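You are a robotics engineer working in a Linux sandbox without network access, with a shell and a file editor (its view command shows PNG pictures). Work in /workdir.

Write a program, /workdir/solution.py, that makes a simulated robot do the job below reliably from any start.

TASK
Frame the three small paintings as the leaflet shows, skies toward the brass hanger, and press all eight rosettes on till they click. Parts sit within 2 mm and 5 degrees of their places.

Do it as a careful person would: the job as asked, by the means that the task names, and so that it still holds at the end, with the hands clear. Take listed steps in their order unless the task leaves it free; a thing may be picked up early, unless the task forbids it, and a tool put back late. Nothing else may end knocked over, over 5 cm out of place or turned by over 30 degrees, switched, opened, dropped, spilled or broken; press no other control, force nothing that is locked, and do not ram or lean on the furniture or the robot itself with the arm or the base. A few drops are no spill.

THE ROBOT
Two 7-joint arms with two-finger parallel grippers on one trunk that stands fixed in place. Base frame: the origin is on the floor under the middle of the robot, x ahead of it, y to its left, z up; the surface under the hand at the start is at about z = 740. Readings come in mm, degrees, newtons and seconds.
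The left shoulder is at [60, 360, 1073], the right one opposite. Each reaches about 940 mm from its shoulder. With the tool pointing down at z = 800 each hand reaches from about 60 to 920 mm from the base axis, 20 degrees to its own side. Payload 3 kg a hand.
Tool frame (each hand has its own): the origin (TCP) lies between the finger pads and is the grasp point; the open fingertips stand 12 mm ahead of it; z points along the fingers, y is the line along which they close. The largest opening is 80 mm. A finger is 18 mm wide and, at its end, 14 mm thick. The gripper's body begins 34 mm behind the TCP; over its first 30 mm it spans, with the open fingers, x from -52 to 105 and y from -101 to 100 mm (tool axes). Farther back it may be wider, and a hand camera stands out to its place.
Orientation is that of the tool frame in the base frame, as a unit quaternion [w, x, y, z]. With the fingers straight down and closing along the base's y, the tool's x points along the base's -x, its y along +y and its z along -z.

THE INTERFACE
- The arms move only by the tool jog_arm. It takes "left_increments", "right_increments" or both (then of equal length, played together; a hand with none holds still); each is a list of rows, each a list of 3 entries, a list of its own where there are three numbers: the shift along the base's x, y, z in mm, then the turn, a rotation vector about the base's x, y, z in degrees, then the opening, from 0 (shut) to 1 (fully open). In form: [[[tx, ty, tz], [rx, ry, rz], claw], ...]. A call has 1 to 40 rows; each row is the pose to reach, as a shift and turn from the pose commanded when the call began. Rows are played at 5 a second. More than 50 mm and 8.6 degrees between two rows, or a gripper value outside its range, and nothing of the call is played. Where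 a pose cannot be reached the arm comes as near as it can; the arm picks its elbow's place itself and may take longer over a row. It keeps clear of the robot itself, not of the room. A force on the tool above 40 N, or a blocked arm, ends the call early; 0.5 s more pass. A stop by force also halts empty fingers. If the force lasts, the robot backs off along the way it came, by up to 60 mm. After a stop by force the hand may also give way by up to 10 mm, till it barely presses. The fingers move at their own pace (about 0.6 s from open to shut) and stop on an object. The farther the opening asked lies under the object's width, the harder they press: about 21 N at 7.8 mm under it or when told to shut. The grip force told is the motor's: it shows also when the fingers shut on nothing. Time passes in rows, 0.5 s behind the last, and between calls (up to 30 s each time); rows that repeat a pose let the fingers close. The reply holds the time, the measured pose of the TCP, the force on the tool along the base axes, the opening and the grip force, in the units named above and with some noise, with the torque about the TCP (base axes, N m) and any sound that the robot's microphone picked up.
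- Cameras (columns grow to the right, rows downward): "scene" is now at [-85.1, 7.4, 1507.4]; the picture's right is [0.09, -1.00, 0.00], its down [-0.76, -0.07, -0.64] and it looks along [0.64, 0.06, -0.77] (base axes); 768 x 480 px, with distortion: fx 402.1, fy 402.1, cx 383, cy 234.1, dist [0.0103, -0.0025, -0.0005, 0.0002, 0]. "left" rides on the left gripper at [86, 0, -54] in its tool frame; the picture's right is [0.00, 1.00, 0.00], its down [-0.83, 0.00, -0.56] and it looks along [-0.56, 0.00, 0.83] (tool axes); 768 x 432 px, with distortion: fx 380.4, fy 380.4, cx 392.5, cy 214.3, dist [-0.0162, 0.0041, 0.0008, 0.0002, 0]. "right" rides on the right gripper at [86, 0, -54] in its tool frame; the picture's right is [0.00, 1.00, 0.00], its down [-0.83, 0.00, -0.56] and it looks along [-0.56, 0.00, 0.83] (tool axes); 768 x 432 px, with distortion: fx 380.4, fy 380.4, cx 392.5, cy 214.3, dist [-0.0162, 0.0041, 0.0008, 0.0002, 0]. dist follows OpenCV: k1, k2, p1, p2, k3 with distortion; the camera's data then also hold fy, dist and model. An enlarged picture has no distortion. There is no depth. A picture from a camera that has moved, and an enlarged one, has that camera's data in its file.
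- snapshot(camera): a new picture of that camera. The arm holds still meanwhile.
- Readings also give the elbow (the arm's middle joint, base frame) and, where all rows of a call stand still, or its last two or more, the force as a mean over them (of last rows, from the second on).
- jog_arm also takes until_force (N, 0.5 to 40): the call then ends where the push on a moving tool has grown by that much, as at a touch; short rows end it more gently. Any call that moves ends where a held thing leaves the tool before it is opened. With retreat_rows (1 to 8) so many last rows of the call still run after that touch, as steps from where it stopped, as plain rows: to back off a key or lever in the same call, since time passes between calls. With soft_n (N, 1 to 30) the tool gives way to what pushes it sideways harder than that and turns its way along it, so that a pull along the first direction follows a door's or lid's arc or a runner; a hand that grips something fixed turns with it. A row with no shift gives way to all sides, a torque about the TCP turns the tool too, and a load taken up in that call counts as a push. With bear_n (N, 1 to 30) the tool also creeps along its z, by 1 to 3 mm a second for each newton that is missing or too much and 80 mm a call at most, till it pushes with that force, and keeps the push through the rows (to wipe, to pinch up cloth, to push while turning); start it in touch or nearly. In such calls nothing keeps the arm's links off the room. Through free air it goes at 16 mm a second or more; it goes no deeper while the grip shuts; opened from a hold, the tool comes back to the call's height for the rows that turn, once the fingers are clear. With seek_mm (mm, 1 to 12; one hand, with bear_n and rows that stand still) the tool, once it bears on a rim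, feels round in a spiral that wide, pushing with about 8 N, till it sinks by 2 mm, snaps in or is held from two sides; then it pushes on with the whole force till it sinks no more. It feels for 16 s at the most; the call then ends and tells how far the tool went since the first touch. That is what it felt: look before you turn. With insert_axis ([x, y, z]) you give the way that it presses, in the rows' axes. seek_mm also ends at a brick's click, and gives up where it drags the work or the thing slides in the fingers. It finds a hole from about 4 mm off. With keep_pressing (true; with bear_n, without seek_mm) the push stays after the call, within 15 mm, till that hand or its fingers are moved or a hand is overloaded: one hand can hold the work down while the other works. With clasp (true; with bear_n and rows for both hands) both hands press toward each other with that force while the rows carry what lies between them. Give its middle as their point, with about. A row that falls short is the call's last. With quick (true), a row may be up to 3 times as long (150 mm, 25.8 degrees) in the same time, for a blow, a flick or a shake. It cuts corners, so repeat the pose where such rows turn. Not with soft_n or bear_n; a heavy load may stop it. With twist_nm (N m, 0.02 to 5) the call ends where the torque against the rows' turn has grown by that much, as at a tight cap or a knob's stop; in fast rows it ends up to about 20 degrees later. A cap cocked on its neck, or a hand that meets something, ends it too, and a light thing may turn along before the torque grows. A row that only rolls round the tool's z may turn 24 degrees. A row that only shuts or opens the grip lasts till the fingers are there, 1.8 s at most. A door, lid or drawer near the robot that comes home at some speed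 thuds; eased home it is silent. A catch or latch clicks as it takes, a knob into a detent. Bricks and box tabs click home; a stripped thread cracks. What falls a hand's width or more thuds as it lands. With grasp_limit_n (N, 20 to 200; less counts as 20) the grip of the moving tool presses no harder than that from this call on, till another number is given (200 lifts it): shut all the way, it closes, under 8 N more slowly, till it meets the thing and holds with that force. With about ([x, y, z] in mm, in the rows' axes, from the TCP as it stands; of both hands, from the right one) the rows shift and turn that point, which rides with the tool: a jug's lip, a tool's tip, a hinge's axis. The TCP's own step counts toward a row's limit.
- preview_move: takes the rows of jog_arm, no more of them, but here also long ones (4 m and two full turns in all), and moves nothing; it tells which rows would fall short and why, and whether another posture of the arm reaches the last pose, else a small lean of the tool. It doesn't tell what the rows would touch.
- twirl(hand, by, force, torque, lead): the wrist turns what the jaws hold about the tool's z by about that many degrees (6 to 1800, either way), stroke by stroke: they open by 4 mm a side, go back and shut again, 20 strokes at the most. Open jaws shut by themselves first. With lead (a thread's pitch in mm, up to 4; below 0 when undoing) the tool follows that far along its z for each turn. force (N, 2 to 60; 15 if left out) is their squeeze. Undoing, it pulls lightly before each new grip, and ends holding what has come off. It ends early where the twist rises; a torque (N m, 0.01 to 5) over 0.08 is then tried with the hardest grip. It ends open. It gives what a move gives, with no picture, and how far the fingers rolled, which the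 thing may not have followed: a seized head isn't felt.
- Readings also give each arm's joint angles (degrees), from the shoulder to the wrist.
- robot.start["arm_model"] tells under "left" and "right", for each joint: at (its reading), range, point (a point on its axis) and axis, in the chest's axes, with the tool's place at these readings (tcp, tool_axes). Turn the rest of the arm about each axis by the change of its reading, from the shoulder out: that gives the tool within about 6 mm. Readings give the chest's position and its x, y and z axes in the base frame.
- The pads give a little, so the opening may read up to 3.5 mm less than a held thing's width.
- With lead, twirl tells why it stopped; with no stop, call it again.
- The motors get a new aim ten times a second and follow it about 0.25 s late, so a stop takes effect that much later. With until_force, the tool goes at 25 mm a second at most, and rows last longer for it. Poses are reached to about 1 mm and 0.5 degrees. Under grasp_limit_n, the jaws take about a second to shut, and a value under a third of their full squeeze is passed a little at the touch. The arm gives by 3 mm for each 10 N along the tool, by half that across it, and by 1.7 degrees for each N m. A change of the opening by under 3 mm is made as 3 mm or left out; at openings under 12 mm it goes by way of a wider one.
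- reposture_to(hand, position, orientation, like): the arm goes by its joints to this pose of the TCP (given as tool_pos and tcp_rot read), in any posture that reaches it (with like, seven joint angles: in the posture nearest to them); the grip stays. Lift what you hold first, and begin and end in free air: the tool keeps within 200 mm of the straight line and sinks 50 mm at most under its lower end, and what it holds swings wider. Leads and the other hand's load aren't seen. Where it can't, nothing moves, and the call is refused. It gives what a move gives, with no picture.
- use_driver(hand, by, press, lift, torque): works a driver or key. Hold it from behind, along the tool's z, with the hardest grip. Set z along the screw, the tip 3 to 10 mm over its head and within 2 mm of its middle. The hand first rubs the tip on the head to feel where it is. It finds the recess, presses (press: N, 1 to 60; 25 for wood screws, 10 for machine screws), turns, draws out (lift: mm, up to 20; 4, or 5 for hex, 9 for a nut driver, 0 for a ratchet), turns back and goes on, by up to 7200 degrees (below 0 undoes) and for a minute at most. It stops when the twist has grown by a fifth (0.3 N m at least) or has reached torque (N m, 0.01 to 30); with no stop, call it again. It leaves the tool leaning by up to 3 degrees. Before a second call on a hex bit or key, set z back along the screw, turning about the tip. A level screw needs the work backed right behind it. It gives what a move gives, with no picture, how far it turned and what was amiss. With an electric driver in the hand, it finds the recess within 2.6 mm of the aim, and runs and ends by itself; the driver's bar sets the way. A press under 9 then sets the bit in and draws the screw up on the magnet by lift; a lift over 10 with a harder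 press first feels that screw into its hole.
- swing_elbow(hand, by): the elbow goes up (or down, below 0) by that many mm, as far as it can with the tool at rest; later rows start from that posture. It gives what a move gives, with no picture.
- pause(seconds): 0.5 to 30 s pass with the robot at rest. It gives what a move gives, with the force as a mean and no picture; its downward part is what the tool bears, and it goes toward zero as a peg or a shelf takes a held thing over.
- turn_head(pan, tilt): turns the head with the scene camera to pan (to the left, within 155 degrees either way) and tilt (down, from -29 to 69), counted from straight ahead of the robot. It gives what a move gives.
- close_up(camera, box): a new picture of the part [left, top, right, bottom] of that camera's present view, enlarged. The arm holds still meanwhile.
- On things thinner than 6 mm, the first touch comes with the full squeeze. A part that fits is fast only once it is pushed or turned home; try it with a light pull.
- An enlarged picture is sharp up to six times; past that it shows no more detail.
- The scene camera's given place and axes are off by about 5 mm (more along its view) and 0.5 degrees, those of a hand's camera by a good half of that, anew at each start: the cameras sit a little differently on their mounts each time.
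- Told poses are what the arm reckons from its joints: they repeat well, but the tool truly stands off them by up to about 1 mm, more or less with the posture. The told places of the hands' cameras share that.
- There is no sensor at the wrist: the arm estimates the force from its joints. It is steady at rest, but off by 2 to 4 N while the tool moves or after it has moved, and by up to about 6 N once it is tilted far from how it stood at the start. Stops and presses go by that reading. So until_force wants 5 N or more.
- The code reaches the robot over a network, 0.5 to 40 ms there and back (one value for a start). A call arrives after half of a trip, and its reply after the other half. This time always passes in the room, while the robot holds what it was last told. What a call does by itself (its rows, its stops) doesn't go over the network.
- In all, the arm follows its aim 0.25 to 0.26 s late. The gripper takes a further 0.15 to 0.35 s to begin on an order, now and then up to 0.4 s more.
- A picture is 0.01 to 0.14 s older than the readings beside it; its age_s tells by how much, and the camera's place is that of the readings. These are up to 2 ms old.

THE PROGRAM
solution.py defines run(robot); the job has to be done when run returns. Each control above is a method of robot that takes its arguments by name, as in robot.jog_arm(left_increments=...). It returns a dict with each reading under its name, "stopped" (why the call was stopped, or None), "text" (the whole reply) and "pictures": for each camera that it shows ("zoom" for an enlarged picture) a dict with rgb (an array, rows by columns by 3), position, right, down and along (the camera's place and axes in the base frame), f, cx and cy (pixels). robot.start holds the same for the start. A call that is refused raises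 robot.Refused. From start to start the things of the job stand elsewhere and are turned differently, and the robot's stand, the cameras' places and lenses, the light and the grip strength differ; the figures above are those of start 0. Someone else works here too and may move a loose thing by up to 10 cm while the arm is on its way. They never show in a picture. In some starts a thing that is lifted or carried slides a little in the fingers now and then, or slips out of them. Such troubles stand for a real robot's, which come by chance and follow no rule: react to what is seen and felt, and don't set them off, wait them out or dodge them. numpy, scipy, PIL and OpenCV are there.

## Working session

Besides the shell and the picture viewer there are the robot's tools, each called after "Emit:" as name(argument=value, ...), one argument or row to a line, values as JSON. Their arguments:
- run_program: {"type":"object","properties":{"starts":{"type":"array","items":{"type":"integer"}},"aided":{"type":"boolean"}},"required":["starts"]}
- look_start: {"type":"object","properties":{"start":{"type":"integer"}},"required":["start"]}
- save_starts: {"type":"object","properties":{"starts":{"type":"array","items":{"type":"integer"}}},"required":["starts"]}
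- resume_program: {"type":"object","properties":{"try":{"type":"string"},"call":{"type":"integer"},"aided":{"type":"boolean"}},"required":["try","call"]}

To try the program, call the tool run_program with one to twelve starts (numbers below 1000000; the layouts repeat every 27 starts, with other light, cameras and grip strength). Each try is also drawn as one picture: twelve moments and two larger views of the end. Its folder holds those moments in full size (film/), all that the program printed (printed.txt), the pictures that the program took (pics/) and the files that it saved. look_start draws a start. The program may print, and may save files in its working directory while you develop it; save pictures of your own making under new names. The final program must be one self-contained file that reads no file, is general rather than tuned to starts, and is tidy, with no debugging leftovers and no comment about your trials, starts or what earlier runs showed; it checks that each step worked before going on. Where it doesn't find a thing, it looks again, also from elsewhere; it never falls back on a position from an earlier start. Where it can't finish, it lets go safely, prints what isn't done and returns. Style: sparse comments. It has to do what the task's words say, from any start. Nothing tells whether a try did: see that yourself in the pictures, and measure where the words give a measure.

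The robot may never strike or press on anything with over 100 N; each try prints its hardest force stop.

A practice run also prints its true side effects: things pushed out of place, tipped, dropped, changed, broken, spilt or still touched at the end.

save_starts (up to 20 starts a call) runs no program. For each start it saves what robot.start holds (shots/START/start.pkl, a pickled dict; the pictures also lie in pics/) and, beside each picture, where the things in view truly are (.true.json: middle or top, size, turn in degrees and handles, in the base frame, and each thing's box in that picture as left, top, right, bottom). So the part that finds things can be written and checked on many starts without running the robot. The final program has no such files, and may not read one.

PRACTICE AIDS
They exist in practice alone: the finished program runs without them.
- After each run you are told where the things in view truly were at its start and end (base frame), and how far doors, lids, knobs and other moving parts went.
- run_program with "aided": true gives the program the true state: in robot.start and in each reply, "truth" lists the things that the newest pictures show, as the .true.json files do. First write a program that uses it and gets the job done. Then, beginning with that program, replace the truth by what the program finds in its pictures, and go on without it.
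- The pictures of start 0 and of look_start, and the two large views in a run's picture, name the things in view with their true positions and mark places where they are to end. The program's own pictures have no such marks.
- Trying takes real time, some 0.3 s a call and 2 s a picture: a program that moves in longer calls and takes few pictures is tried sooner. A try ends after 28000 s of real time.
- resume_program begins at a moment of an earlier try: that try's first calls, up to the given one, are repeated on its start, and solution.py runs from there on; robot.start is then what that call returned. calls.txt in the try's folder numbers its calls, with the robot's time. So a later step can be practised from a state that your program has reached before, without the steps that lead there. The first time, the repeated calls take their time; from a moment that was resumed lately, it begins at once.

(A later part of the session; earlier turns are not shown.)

```bash
cd /workdir && cat src/b_vision.py
```

```text
# ---------------------------------------------------------------- vision

class View:
    """An undistorted picture with its camera; error is the camera's mounting error."""

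    def __init__(self, picture, error=SAME):
        axes = np.array([picture[key] for key in ("right", "down", "along")]).T
        self.told = frame(picture["position"], turn_of(axes))
        self.pose = self.told @ error
        self.lens = np.array([[picture["f"], 0, picture["cx"]], [0, picture["f"], picture["cy"]], [0, 0, 1]])
        rgb = np.asarray(picture["rgb"], np.float32)
        self.size = rgb.shape[1::-1]
        if picture.get("dist") is not None:
            maps = cv2.initUndistortRectifyMap(self.lens, np.array(picture["dist"], float), None,
                                               self.lens, self.size, cv2.CV_32FC1)
            rgb = cv2.remap(rgb, *maps, cv2.INTER_CUBIC, borderMode=cv2.BORDER_REPLICATE)
        self.rgb = rgb.clip(0, 255)

    @property
    def eye(self):
        return self.pose[:3, 3]

    def project(self, points, pose=SAME):
        rays = apply(inv(self.pose) @ pose, points) @ self.lens.T
        return rays[..., :2] / np.maximum(rays[..., 2:], 1)

    def shows(self, pixels, border=4):
        return ((pixels > border) & (pixels < np.subtract(self.size, border + 1))).all(-1)

    def colours(self, points):
        """Log brightness and two log colour ratios at a grid of points."""
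        pixels = self.project(points).astype(np.float32)
        rgb = cv2.remap(cv2.blur(self.rgb, (3, 3)), pixels, None, cv2.INTER_LINEAR)
        r, g, b = np.moveaxis(np.log(rgb + 10), -1, 0)
        return np.stack([(r + g + b) / 3, r - g, g - b], -1), rgb.max(-1) > 0

    @cached_property
    def tones(self):
        return cv2.GaussianBlur(np.log(self.rgb + 25), (0, 0), 0.7)

    @cached_property
    def edge_distance(self):
        """For each of 12 directions, every pixel's distance to an edge that runs that way."""
        tones = cv2.GaussianBlur(self.tones, (0, 0), 0.7)
        dx, dy = (cv2.Sobel(tones, cv2.CV_32F, *order) / 8 for order in ((1, 0), (0, 1)))
        xx, xy, yy = (dx * dx).sum(2), (dx * dy).sum(2), (dy * dy).sum(2)
        angle, strength = np.arctan2(2 * xy, xx - yy) / 2, np.sqrt(xx + yy)
        strength *= 100 / max(np.median(strength), 0.003)
        dx, dy = ((strength * part(angle)).clip(-30000, 30000).astype(np.int16) for part in (np.cos, np.sin))
        edges = cv2.Canny(dx, dy, 220, 350, L2gradient=True) > 0
        return np.array([
            cv2.distanceTransform(np.uint8(~edges | (np.cos(2 * angle - k * np.pi / 6) < 0.8)), cv2.DIST_L2, 3)
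            for k in range(12)])

    def edge_offsets(self, pixels, normals, width):
        """Offset along each normal to the nearest clear edge, and how clear it is."""
        steps = np.arange(-2 * width - 2, 2 * width + 2.1, 0.5)
        spots = pixels[:, None] + steps[:, None] * normals[:, None]
        along = (normals @ [[0, 1], [-1, 0]])[:, None]
        profile = sum(cv2.remap(self.tones, np.float32(spots + k * along), None, cv2.INTER_CUBIC)
                      for k in (-1.5, 0, 1.5)) / 3
        slope, steps = norm(profile[:, 2:] - profile[:, :-2], axis=2), steps[2:-2]
        before, here, after = slope[:, :-2], slope[:, 1:-1], slope[:, 2:]
        merit = (here > before) * (here >= after) * np.minimum(here, 0.1) * np.exp(-0.5 * (steps / width) ** 2)
        pick = np.arange(len(pixels)), merit.argmax(1)
        a, b, c = before[pick], here[pick], after[pick]
        offsets = steps[pick[1]] + 0.25 * np.clip((a - c) / np.minimum(a - 2 * b + c, -1e-6), -1, 1)
        return offsets, (merit[pick] > 0.008) * np.minimum(b / 0.06, 1)


def visible_edges(view, group, pose, blockers):
    """Edge points and directions of a group, in its own frame, that the view can show."""
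    eye = apply(inv(pose), view.eye)
    points, along = [], []
    for shape, place in group:
        edges = shape.outline(apply(inv(place), eye))
        points.append(apply(place, edges[:, :3]))
        along.append(edges[:, 3:] @ place[:3, :3].T)
    points, along = np.vstack(points), np.vstack(along)
    ray = points - eye
    seen = view.shows(view.project(points, pose), 6) & (norm(np.cross(ray, along), axis=1) > 0.2 * norm(ray, axis=1))
    for shape, place in [*group, *((b.shape, inv(pose) @ b.pose) for b in blockers)]:
        seen[seen] = ~shape.hides(apply(inv(place), points[seen]), apply(inv(place), eye))
    return points[seen], along[seen]


def linearise(view, points, along, pose, change):
    """Pixels and normals of edge points, and how a change of pose moves them along the normals."""
    def at(spots, change):
        return view.project(spots, pose @ frame(change[:3], change[3:]))
    pixels = at(points, change)
    normals = (at(points + 0.1 * along, change) - pixels) @ [[0, 1], [-1, 0]]
    normals /= norm(normals, axis=1)[:, None] + 1e-9
    rates = [((at(points, change + 0.01 * axis) - pixels) * normals).sum(1) / 0.01 for axis in np.eye(6)]
    bins = np.round(np.arctan2(normals[:, 1], normals[:, 0]) * 12 / np.pi).astype(int) % 12
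    return pixels, normals, np.array(rates).T, bins


def search(view, points, along, pose, spread, count=2000):
    """The change of pose within the spread that lays the most edge points on edges."""
    random = np.random.default_rng(0)
    keep = random.permutation(len(points))[:260]
    points = points[keep]
    _, _, rates, bins = linearise(view, points, along[keep], pose, np.zeros(6))
    stiffness = (rates * spread).T @ (rates * spread) / len(points)
    tolerance = 2.0
    while np.sqrt(1 + 2 * np.linalg.eigvalsh(stiffness) / tolerance ** 2).prod() > count / 8:
        tolerance *= 1.2
    camera = view.lens @ (inv(view.pose) @ pose)[:3]
    tries = random.uniform(-1, 1, (count, 6))
    for tolerance in np.geomspace(1.5 * tolerance, 2, 3 + int(2 * np.log2(tolerance / 2))):
        changes = tries * spread
        rays = np.float32(camera[:, :3] @ Rotation.from_rotvec(changes[:, 3:], degrees=True).as_matrix())
        rays = rays @ np.float32(points.T) + np.float32(changes[:, :3] @ camera[:, :3].T + camera[:, 3])[..., None]
        u, v = (np.int32(rays[:, k] / rays[:, 2] + 0.5).clip(0, view.size[k] - 1) for k in (0, 1))
        merit = np.maximum(0, 1 - view.edge_distance[bins, v, u] / tolerance).mean(1)
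        best = tries[np.argsort(0.01 * (tries ** 2).sum(1) - merit)[:count // 12]]
        scatter = np.linalg.cholesky(inv(stiffness / (0.2 * tolerance) ** 2 + 16 * np.eye(6)))
        tries = np.repeat(best, 8, 0)
        tries = np.vstack([best, (tries + random.normal(size=tries.shape) @ scatter.T).clip(-1, 1)])
    return best[0] * spread


def locate(view, group, pose, spread, blockers=()):
    """Fit a group of shapes to the picture, within a spread of shifts and turns about a pose.

    Returns the pose and the share of the group's edges that the picture bears out.
    """
    spread = np.array(spread, float)
    points, along = visible_edges(view, group, pose, blockers)
    if len(points) < 15:
        return pose, 0.0
    change = search(view, points, along, pose, spread)
    points, along = visible_edges(view, group, pose @ frame(change[:3], change[3:]), blockers)
    if len(points) < 15:
        return pose, 0.0
    for width in (3, 2, 2, 1.5, 1.2, 1.2):
        pixels, normals, rates, bins = linearise(view, points, along, pose, change)
        offsets, clearness = view.edge_offsets(pixels, normals, width)
        step = np.zeros(6)
        for _ in range(4):
            weights = clearness / (1 + ((offsets - rates @ step) / (0.5 * width)) ** 2) * min(1, 150 / len(points))
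            step = np.linalg.solve(rates.T * weights @ rates + np.diag(1 / spread ** 2),
                                   rates.T * weights @ offsets - change / spread ** 2)
        change = change + step
    u, v = np.clip(pixels + 0.5, 0, np.subtract(view.size, 1)).astype(int).T
    return pose @ frame(change[:3], change[3:]), np.mean(view.edge_distance[bins, v, u] < 1.5)


def locate_one(view, thing, spread, blockers=(), pivot=(0, 0, 0)):
    """locate() for a single thing, whose turns go about a pivot in its own frame."""
    pivot = frame(pivot)
    pose, support = locate(view, [Thing(thing.shape, inv(pivot))], thing.pose @ pivot, spread, blockers)
    return pose @ inv(pivot), support


def locate_fallen(view, part, blockers):
    """Fits of a part about its middle, one for each way in which it may have come to rest."""
    kind, pivot = part.shape, (0, 0, part.shape.size[2] / 2)
    if kind is ROSETTE:
        spread = (12, 12, 12, 14, 18, 19)
        rests = [SAME] + [flat(yaw=yaw) @ frame(turn=(lean, 0, 0))
                          for lean in (30, 87, 145) for yaw in range(0, 360, 40)]
    elif kind in RAILS:
        spread = (20, 12, 12, 16, 6, 6)
        rests = [frame(turn=(0, slope, 0)) @ frame(turn=(roll, 0, 0))
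                 for slope in (0, 8, -8) for roll in (0, 57, -57, 90, -90, 180)]
    else:
        spread = (13, 13, 8, 9, 9, 12)
        rests = [frame(turn=(x, y, 0)) for x in (0, 18, -18) for y in (0, 15, -15)]
    start = flat(*middle(part), heading(part))
    return [locate_one(view, Thing(kind, start @ rest @ inv(frame(pivot))), spread, blockers, pivot)
            for rest in rests]


def along_ray(eye, point, z):
    """The shift that takes a point to a height without changing where an eye sees it."""
    return frame((point - eye) * (z - point[2]) / (point[2] - eye[2]))


def level(pose, z=TABLE):
    return flat(pose[0, 3], pose[1, 3], z, yaw_of(pose))


def settle(part, eye):
    """A measured part, put right on the table where it nearly touches it."""
    if lowest(part) < TABLE + 4:
        part = Thing(part.shape, along_ray(eye, middle(part), middle(part)[2] + TABLE - lowest(part)) @ part.pose)
    if foot_height(part) < TABLE + 4.5:
        part = Thing(part.shape, level(part.pose))
    return part


def calibrate(sightings, board, board_spread, camera_spread):
    """The board's pose and a camera's mounting error that best explain (view, board pose) fits."""
    marks = np.array([(x, y, z) for x, y in PINS for z in (9, 22)])
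    spread = np.concatenate([board_spread, camera_spread])

    def unpack(x):
        return board @ flat(x[0], x[1], 0, x[2]), frame(x[3:6], x[6:])

    def misfit(x):
        pose, error = unpack(x)
        misses = [view.project(marks, view.pose @ inv(view.told @ error) @ pose) - view.project(marks, seen)
                  for view, seen in sightings]
        return np.concatenate([np.ravel(misses), x / spread])

    result = least_squares(misfit, np.zeros(9))
    return *unpack(result.x), np.abs(result.fun[:-9]).max()


class TopView:
    """The table seen from above, as colours relative to the bare table."""

    CELL = 4.0
    XS, YS = np.arange(252, 1040, CELL), np.arange(-651, 790, CELL)
    HEIGHT = TABLE + 7
    WEIGHTS = np.float32([0.2, 1.3, 0.8])

    def __init__(self, view):
        self.view = view
        grid = np.stack(np.broadcast_arrays(self.XS[:, None], self.YS, self.HEIGHT), -1)
        colours, shown = view.colours(grid)
        colours -= np.median(colours[shown & (np.abs(grid[..., 1]) < 400)], axis=0)
        strange = ~shown | (norm(colours[..., 1:], axis=2) > 0.1)
        self.table = shown & (strange.mean(0) < 0.8) & (strange.mean(1) < 0.8)[:, None]
        colours[~self.table] = 0
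        colours[..., 0] -= cv2.medianBlur(np.uint8((colours[..., 0] * 50 + 128).clip(0, 255)), 41) / 50 - 2.56
        self.seen = np.float32(colours * self.table[..., None])
        self.colours = self.seen.copy()

    def silhouette(self, things, margin):
        mask = np.zeros(self.table.shape, np.uint8)
        for shape, pose in things:
            for solid in shape.solids:
                rays = apply(pose, corners(solid + [[-margin], [margin]] * np.array([1, 1, 0]))) - self.view.eye
                spots = self.view.eye + rays * (self.HEIGHT - self.view.eye[2]) / rays[:, 2:]
                cells = (spots[:, 1::-1] - (self.YS[0], self.XS[0])) / self.CELL
                cv2.fillConvexPoly(mask, cv2.convexHull(np.int32(cells.round())), 1)
        return mask > 0

    def blank(self, things, margin):
        self.colours[self.silhouette(things, margin)] = 0

    def keep_changes(self, before):
        changed = norm(cv2.blur(self.seen - before.seen, (3, 3)) * self.WEIGHTS, axis=2) > 0.06
        self.colours = self.seen * changed[..., None]

    def matches(self, size, bands, yaws, count):
        """The poses where a rectangle of colour bands on bare table fits best, with their merit."""
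        colours = self.colours * self.WEIGHTS
        energy = (colours ** 2).sum(2)
        reach = int((norm(size[:2]) / 2 + 16) / self.CELL)
        x, y = np.mgrid[-reach:reach + 1, -reach:reach + 1] * self.CELL
        best, best_yaw = np.zeros(energy.shape), np.zeros(energy.shape)
        for yaw in yaws:
            u, v = np.tensordot(flat(yaw=-yaw)[:2, :2], [x, y], 1)
            outside = np.maximum(np.abs(u) - size[0] / 2, np.abs(v) - size[1] / 2)
            band = np.int32((u / size[0] + 0.5) * len(bands)).clip(0, len(bands) - 1)
            pattern = np.float32(np.array(bands)[band] * self.WEIGHTS * np.clip(1 - outside / 4, 0, 1)[..., None])
            own = (pattern ** 2).sum()
            shared = sum(cv2.filter2D(colours[..., k], -1, pattern[..., k]) for k in range(3))
            there = cv2.filter2D(energy, -1, np.float32(outside < 11))
            merit = shared / np.sqrt(own * np.maximum(there, 0.3 * own))
            best_yaw[merit > best] = yaw
            best = np.maximum(best, merit)
        peaks = np.argwhere((best == maximum_filter(best, 5)) & (best > 0.4))
        peaks = sorted(peaks, key=lambda cell: -best[tuple(cell)])[:count]
        return [(flat(self.XS[i], self.YS[j], TABLE, best_yaw[i, j]), best[i, j]) for i, j in peaks]

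    def hints(self, kind, count):
        step = 36 if kind is ROSETTE else round(1100 / kind.size[0])
        return self.matches(kind.size, kind.bands, range(0, kind.period, step), count)


def footprint(thing, margin=0.0):
    spots = apply(thing.pose, corners(thing.shape.bulk + [[-margin], [margin]]))
    return cv2.convexHull(np.float32(spots[:, :2]))


def overlap(a, b, margin):
    return cv2.intersectConvexConvex(footprint(a, margin), footprint(b))[0] > 0


def find_parts(top, wanted):
    """The loose parts that a top view shows clearly; wanted tells how many there are of each kind."""
    parts = []
    for kind in (LONG_RAIL, SHORT_RAIL, HILL, MOOR, FIELD, ROSETTE):
        found = []
        for pose, merit in top.hints(kind, 30) if wanted[kind] else ():
            if len(found) == wanted[kind] or any(overlap(Thing(kind, pose), other, -4) for other in parts + found):
                continue
            if kind is not ROSETTE and merit > 0.5:
                pose, merit = locate_one(top.view, Thing(kind, pose), (14, 8, 0.3, 0.1, 0.1, 1100 / kind.size[0]))
            if merit > 0.7:
                found.append(Thing(kind, level(pose)))
        top.blank([Thing(Shape(kind.bulk), part.pose) for part in found], 3)
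        parts += found
    return parts


def read_leaflet(view, leaflet):
    """The paintings from left to right, as the leaflet's view from above shows them."""
    across, up = np.meshgrid(np.linspace(-8, 8, 9), np.linspace(47, 60, 9))
    grounds = [view.colours(apply(leaflet, on_leaflet(middle + across, up)))[0].mean((0, 1))
               for middle in (-91, -126.3, -161.6)]
    return max(itertools.permutations(PAINTINGS),
               key=lambda order: sum(kind.bands[0, 1:] @ seen[1:] for kind, seen in zip(order, grounds)))


def stitch(tiles, focal=950):
    """One wide picture from enlarged pictures that share a camera pose."""
    spans = np.array([[(np.array(corner) - (t["cx"], t["cy"])) * focal / t["f"]
                       for corner in ((0, 0), t["rgb"].shape[1::-1])] for t in tiles])
    low, high = spans[:, 0].min(0), spans[:, 1].max(0)
    size = tuple(int(n) for n in high - low)
    total, weight = 0, 1e-6
    for tile, span in zip(tiles, spans):
        warp = np.c_[np.eye(2) * focal / tile["f"], span[0] - low]
        fade = cv2.distanceTransform(np.pad(np.ones(np.subtract(tile["rgb"].shape[:2], 2), np.uint8), 1),
                                     cv2.DIST_L1, 3) ** 3
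        fade = cv2.warpAffine(fade, warp, size)[..., None]
        total = total + fade * cv2.warpAffine(np.float32(tile["rgb"]), warp, size, flags=cv2.INTER_CUBIC)
        weight = weight + fade
    return dict(tiles[0], rgb=total / weight, f=focal, cx=-low[0], cy=-low[1])
```

```bash
cd /workdir && cat src/c_plan.py
```

```text
# ---------------------------------------------------------------- planning

Grasp = namedtuple("Grasp", "cost hand pose opening grip")
Plan = namedtuple("Plan", "cost act part grasp slot goal", defaults=[None] * 5)
Hold = namedtuple("Hold", "size tips spots period")
NO_PLAN = Plan(np.inf)

PITCHES = (0, 10, -10, 18, -18, 25, -25, 33, -33, 40, -40, 47, -47)
# Ways to lower the open fingers: spare opening, sideways shift, room around them, cost.
ENTRIES = ((16, 0, 4, 0), (11, 0, 2.5, 0.3), (7, 0, 1.5, 0.8), (9, 2.5, 1, 1.2), (9, -2.5, 1, 1.2),
           (4, 0, 0.5, 2), (8, 2.8, 0, 3), (8, -2.8, 0, 3))
RELEASE = 4.0


class Terrain:
    """The height of whatever stands on the table, in half millimetre cells."""

    LOW = np.array([180, -720])

    def __init__(self, things):
        solids = [apply(pose, corners(solid)) for shape, pose in things for solid in shape.solids]
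        self.blocks = [(cv2.convexHull(self.cells(spots)), float(spots[:, 2].max())) for spots in solids]
        self.leaflets = [inv(pose) for shape, pose in things if shape is LEAFLET_BULK]
        self.maps = {}

    def cells(self, spots):
        return np.int32(2 * (spots[:, :2] - self.LOW) + 0.5).clip(0, (1999, 3199))

    def heights(self, room):
        """The height map with every thing widened by some room."""
        if room not in self.maps:
            self.maps[room] = heights = np.full((3200, 2000), TABLE, np.float32)
            for outline, top in sorted(self.blocks, key=lambda block: block[1]):
                cv2.fillConvexPoly(heights, outline, top)
                cv2.polylines(heights, [outline], True, top, max(1, int(4 * room)))
        return self.maps[room]

    def gaps(self, pose, points, room=0):
        spots = apply(pose, points)
        x, y = self.cells(spots).T
        heights = self.heights(room)[y, x]
        for leaflet in self.leaflets:
            x, y, z = apply(leaflet, spots).T
            hollow = (np.abs(np.abs(y) - room - 205) < 9) & (x - 0.589 * z > 12 + 1.2 * room)
            heights[hollow] = TABLE + 4
        return spots[:, 2] - heights

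    def clearance(self, pose, points, room=0):
        return self.gaps(pose, points, room).min()

    def bears(self, part):
        """Whether a part could lie here: not sunk into anything, and not in mid-air."""
        core = skin(part.shape.bulk * (0.7, 0.7, 0.5), 3, 1)
        return (np.median(self.gaps(part.pose, core)) > 0
                and self.clearance(part.pose, skin(part.shape.bulk, 3, 0), 3) < part.shape.size[2] * is_tipped(part) + 5)


def skin(solid, step, face):
    """Points on one z face of a box (0 low, 1 high), and up its two x faces."""
    xs, ys, zs = (np.linspace(a, b, 1 + int(np.ceil((b - a) / step))) for a, b in solid.T)
    return np.array([*itertools.product(xs, ys, [solid[face, 2]]),
                     *itertools.product(xs[[0, -1]], ys, zs[::2])])


@lru_cache(maxsize=None)
def gripper_points(opening):
    body = [box(26, 103, (-110, -33)), box((-53, -26), 19, (-80, -42)), box((70, 107), 17, (-82, -35)),
            box(42, (-96, 0), (-150, -109))]
    points = [skin(solid, 3.5, 1) for solid in make_fingers(opening - 1.2).solids]
    points += [skin(solid, 7, 1) for solid in body]
    return np.vstack(points + [ring(0, 0, z, 50)[:, :3] for z in range(-300, -100, 24)])


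def shoulder(hand):
    return np.array([60, 360 * SIDE[hand], 1073])


def inward(hand, pose):
    """The level direction from a pose toward the hand's shoulder."""
    way = (shoulder(hand) - pose[:3, 3]) * (1, 1, 0)
    return way / norm(way)


def wrist_twist(hand, pose):
    """How far the last joint stands from the middle of its range, and the yaw of that middle."""
    x, y, _ = pose[:3, 3] - shoulder(hand)
    middle = np.degrees(np.arctan2(y, x)) - 45 * SIDE[hand]
    return wrap(yaw_of(pose) - middle), middle


def strain(hand, pose):
    """How awkward a tool pose is for an arm; infinite when out of reach."""
    axis = pose[:3, 2]
    back = shoulder(hand) - (pose[:3, 3] - 207 * axis)
    aside = back - (back @ axis) * axis
    reach = norm(back - 88 * aside / norm(aside))
    twist = abs(wrist_twist(hand, pose)[0])
    across = -SIDE[hand] * pose[1, 3]
    if not 150 < reach < 714.4 or twist > 150 or across > 330:
        return np.inf
    forearm = np.arcsin(back[2] / norm(back)) + np.arccos((reach ** 2 + 47600) / (786 * reach)) + 0.21
    bend = np.degrees(np.arctan2(-axis[2], -axis @ inward(hand, pose)) % (2 * np.pi) - forearm)
    return (max(0, reach - 674.4) / 12 + max(0, twist - 80) / 40 + max(0, across - 60) / 200
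            + (max(0, -5 - bend) / 8) ** 2)


def vantage(hand, point, height, turn):
    """A tool pose from which the hand's camera sees a point, drawn back until the arm reaches it."""
    above = raised(flat(*point), height) @ DOWN
    pose = above @ flat(yaw=-wrist_twist(hand, above)[1] - turn * SIDE[hand]) @ flat(0.6 * (height - 75))
    return min((frame(back * inward(hand, above)) @ pose for back in range(0, 300, 15)),
               key=lambda pose: max(strain(hand, pose), 2.5))


def grips(kind):
    """Tool poses in a part's frame, each with its cost."""
    for spot, pitch, tip in itertools.product(kind.spots, PITCHES, kind.tips):
        height = tip + 12 * np.cos(np.radians(pitch)) + 9 * abs(np.sin(np.radians(pitch)))
        cost = (spot / 45) ** 2 + abs(spot) / 60 + (pitch / 16) ** 2 + abs(pitch) / 12 + 0.5 * kind.tips.index(tip)
        for flip in (0, 180) if kind.period == 360 else (0,):
            yield cost, flat(spot, 0, height, flip) @ frame(turn=(0, pitch, 0)) @ DOWN


def twins(thing):
    """The poses in which a part looks the same."""
    return [thing.pose @ flat(yaw=yaw) for yaw in range(0, 360, 18 if thing.shape is ROSETTE else thing.shape.period)]


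def grasps(part, terrain, hands, dislike):
    """For each hand and grip, the best way to take a part, the cheapest first."""
    found = []
    for hand, (cost, grip) in itertools.product(hands, grips(part.shape)):
        ways = []
        for pose in twins(part):
            effort = strain(hand, pose @ grip)
            for spare, shift, room, extra in ENTRIES if effort < np.inf else ():
                opening, tool = part.shape.size[1] + spare, pose @ grip @ flat(y=shift)
                if terrain.clearance(tool, gripper_points(opening), room) > 0.8:
                    ways.append(Grasp(cost + effort + extra + dislike(hand, tool), hand, tool, opening, grip))
                    break
        found += sorted(ways, key=lambda way: way.cost)[:1]
    return sorted(found, key=lambda way: way.cost)


def best_goal(hand, grip, slot, terrain):
    """The cost and pose of the best way to set a held part down at a slot."""
    points = gripper_points(slot.shape.size[1] + RELEASE)
    ways = [(strain(hand, pose @ grip), pose) for pose in twins(slot)]
    for cost, pose in sorted(ways, key=lambda way: way[0]):
        if cost < np.inf and terrain.clearance(pose @ grip, points) > 0.4:
            return cost, pose
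    return np.inf, None


def best_plan(act, part, ways, slots, terrain):
    """The cheapest pair of a grasp and a slot; slots come with a cost of their own."""
    best = NO_PLAN
    for grasp in ways:
        for extra, slot in slots:
            if grasp.cost + extra < best.cost:
                cost, goal = best_goal(grasp.hand, grasp.grip, slot, terrain)
                if grasp.cost + extra + cost < best.cost:
                    best = Plan(grasp.cost + extra + cost, act, part, grasp, slot, goal)
    return best


def cheapest(plans):
    return min(plans, key=lambda plan: plan.cost, default=NO_PLAN)


def tipped_grasps(part, spots, terrain, hands, dislike):
    """Ways to take a tipped part from above: a rail across, a rosette best along the axis it tipped about."""
    kind, ways = part.shape, []
    x, y, _ = part.pose[:3, 2 if kind is ROSETTE else 0]
    for skew in (0, 25, -25, 50, -50, 90) if kind is ROSETTE else (0,):
        pose = flat(*middle(part), np.degrees(np.arctan2(y, x)) + skew)
        if kind is not ROSETTE:
            pose = pose @ frame(turn=(0, -np.degrees(np.arcsin(part.pose[2, 0])), 0))
        across = apply(inv(pose) @ part.pose, kind.hull)[:, 1]
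        hold = Hold((0, max(20, np.ceil(np.ptp(across))), 0), (-9.5, -7, -4), spots, 360)
        pose = pose @ flat(y=(across.min() + across.max()) / 2)
        ways += [way._replace(cost=way.cost + abs(skew) / 4, grip=inv(part.pose) @ pose @ way.grip)
                 for way in grasps(Thing(hold, pose), terrain, hands, dislike)]
    return sorted(ways, key=lambda way: way.cost)


def plan_turn(part, ways, spots, terrain):
    """Set a tipped part on a free spot, turned as far toward upright as the gripper can just over the table."""
    kind, plans = part.shape, []
    for grasp in ways[:16]:
        lying = inv(flat(*middle(part), yaw_of(grasp.pose))) @ part.pose
        pitch, roll = np.degrees(np.arctan2(lying[:2, 2], lying[2, 2]))
        turn = (0, -np.clip(pitch, -57, 57), 0) if kind is ROSETTE else (np.clip(roll, -15, 15), 0, 0)
        points = np.vstack([gripper_points(32), apply(inv(grasp.grip), kind.hull)])
        for cost, pose in ((cost, pose) for cost, spot in spots[:10] for pose in twins(spot)):
            goal = pose @ frame(turn=turn) @ lying
            goal = raised(goal, 2 - terrain.clearance(goal @ grasp.grip, points, 4))
            cost += grasp.cost + strain(grasp.hand, goal @ grasp.grip) + (lowest(Thing(kind, goal)) - TABLE) / 5
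            plans.append(Plan(cost, "set_aside", part, grasp, None, goal))
    return cheapest(plans)


def plan_roll(part, terrain, hands, dislike):
    """Push a rail that lies on its side back onto its foot, with the shut fingers."""
    kind, pose = part.shape, flat(*middle(part)[:2], TABLE, heading(part))
    side = -np.sign(pose[:3, 1] @ part.pose[:3, 2])
    stroke = frame(pose[:3, :3] @ (0, 38 * side, 7))
    landing = skin(box(kind.size[0] / 2, (-8 * side, 30 * side), 0), 4, 0)
    if middle(part)[2] > TABLE + 15 or terrain.clearance(pose, landing) < -1:
        return NO_PLAN
    plans = []
    for hand, (cost, grip) in itertools.product(hands, grips(Hold(None, (19.5,), kind.spots[:3], 360))):
        tool = pose @ flat(y=-27 * side) @ grip
        if min(terrain.clearance(end, gripper_points(0), 10) for end in (tool, stroke @ tool)) > 0.8:
            cost += max(strain(hand, end) for end in (tool, stroke @ tool)) + dislike(hand, tool)
            plans.append(Plan(cost, "roll", part, Grasp(cost, hand, tool, 0, None), None, stroke))
    return cheapest(plans)


def swing(pose, kind, grip):
    """Tool poses that lay a rail, held upside down by one end, over its other end onto a pose."""
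    end = -np.sign(grip[0, 3])
    length = abs(grip[0, 3]) + kind.size[0] / 2
    tool = frame(turn=(0, 180, 0)) @ flat(z=-13) @ flat(-grip[0, 3]) @ grip
    tool = flat(yaw=180 * (end < 0)) @ flat(yaw=180) @ tool
    poses = []
    for angle in np.radians(np.arange(0, 91, 5)):
        joint = (length * np.sin(angle) - kind.size[0] / 2, 0, length * np.cos(angle) + 13 * np.sin(angle))
        poses.append(pose @ frame(joint, (0, 90 - np.degrees(angle), 0)) @ tool)
    return poses


def plan_flip(part, ways, spots, terrain):
    """Stand a rail that lies on its back on end, and lay it over so that it turns in the fingers."""
    plans = []
    for grasp, (cost, spot) in itertools.product(ways[:8], spots):
        for pose in twins(spot):
            tools = swing(pose, part.shape, grasp.grip)[::3]
            if all(terrain.clearance(tool, gripper_points(32), 8) > 2 for tool in tools):
                effort = max(strain(grasp.hand, tool) for tool in tools)
                plans.append(Plan(grasp.cost + cost + effort, "flip", part, grasp, None, pose))
    return cheapest(plans)


def touches(part, hands, dislike):
    """Ways to set the shut fingertips on top of a part, the cheapest first."""
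    kind, tips = part.shape, corners(box(9, 14, (11, 12)))
    ways = []
    for hand, bearing, lean in itertools.product(hands, (0, 15, -15, 30, -30), range(0, 56, 7)):
        back = apply(flat(yaw=bearing), inward(hand, part.pose))
        tilt = frame(turn=lean * np.cross((0, 0, 1), back)) @ flat(yaw=wrist_twist(hand, part.pose)[1])
        for spin, spot in itertools.product(range(-140, 141, 14), kind.spots[:1] + kind.spots[-2:]):
            tool = tilt @ flat(yaw=spin) @ DOWN
            ends = apply(tool, tips)
            touch = apply(part.pose, (spot, 0, kind.size[2] / 2)) + (0, 0, middle(part)[2] - lowest(part))
            touch -= (3 * back + (0, 0, 2)) * (kind is ROSETTE)
            tool[:3, 3] = touch - np.average(ends, 0, np.exp(-ends[:, 2]))
            cost = lean / 8 + abs(bearing) / 40 + strain(hand, tool)
            if cost < np.inf:
                ways.append(Grasp(cost + dislike(hand, tool), hand, tool, 0, None))
    return sorted(ways, key=lambda way: way.cost)


def plan_drag(part, terrain, hands, dislike):
    """Slide a part that cannot be gripped, toward the robot if there is room."""
    fingers, sole = gripper_points(0), skin(part.shape.bulk * (0.9, 0.9, 1), 5, 0)
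    sunk = min(0, terrain.clearance(part.pose, sole)) - 1
    pulls = sorted(itertools.product((90, 60, 35, 15), range(-175, 176, 25)), key=lambda p: abs(p[1]) - p[0])
    for room, way in itertools.product((10, 5, 2), touches(part, hands, dislike)):
        if terrain.clearance(way.pose, fingers, room) > 3:
            for length, bearing in pulls:
                shift = apply(flat(yaw=bearing), length * inward(way.hand, way.pose))
                steps = [frame(share * shift) for share in np.linspace(1, 0.2, 9)]
                if strain(way.hand, steps[0] @ way.pose) < np.inf and on_table(steps[0] @ part.pose) and all(
                        terrain.clearance(step @ part.pose, sole, room / 2) > sunk
                        and terrain.clearance(step @ way.pose, fingers, room) > 3 for step in steps):
                    return Plan(12 + way.cost, "drag", part, way, None, steps[0])
    return NO_PLAN


def on_table(pose):
    return 340 < pose[0, 3] < 950 and -470 < pose[1, 3] < 560


def between(hand, a, b, step, turn_step=6.0):
    """Poses along the straight line from a to b, turning the way that the wrist allows."""
    yaws = [sum(wrist_twist(hand, pose)) for pose in (a, b)]
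    rests = [flat(yaw=-yaw) @ pose for yaw, pose in zip(yaws, (a, b))]
    lean = turn_of(rests[1] @ inv(rests[0]))
    shift = b[:3, 3] - a[:3, 3]
    count = int(np.ceil(max(norm(shift) / step, (abs(yaws[1] - yaws[0]) + norm(lean)) / turn_step, 0.5)))
    poses = []
    for t in np.arange(1, count + 1) / count:
        poses.append(flat(yaw=yaws[0] + t * (yaws[1] - yaws[0])) @ frame(turn=t * lean) @ rests[0])
        poses[-1][:3, 3] = a[:3, 3] + t * shift
    return poses


def route(hand, a, b, points, terrain):
    """Poses from above a to above b that keep the points clear of the terrain."""
    def lift(pose):
        way = min(gap(pose, end)[0] for end in (a, b))
        return max(0, 9 - terrain.clearance(pose, points, 2.5 if way < 50 else 10))

    routes = []
    pulls = [(0, 0), (-130, 0), (-100, 90 * SIDE[hand])]
    for pull_a, pull_b in itertools.product(pulls, repeat=2):
        stops = [a, flat(*pull_a) @ a, flat(*pull_b) @ b, b]
        poses = [a] + [pose for pair in zip(stops, stops[1:]) if gap(*pair) > (0.1, 0.1)
                       for pose in between(hand, *pair, 22)]
        lifts = maximum_filter1d([lift(pose) for pose in poses], 5)
        poses = [raised(pose, lift) for pose, lift in zip(poses, lifts)]
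        unreachable = any(strain(hand, pose) == np.inf for pose in poses[1:-1])
        routes.append((lifts.max() + 0.25 * (norm(pull_a) + norm(pull_b)) + 200 * unreachable, poses))
        if routes[0][0] < 65:
            break
    return min(routes, key=lambda entry: entry[0])[1]
```

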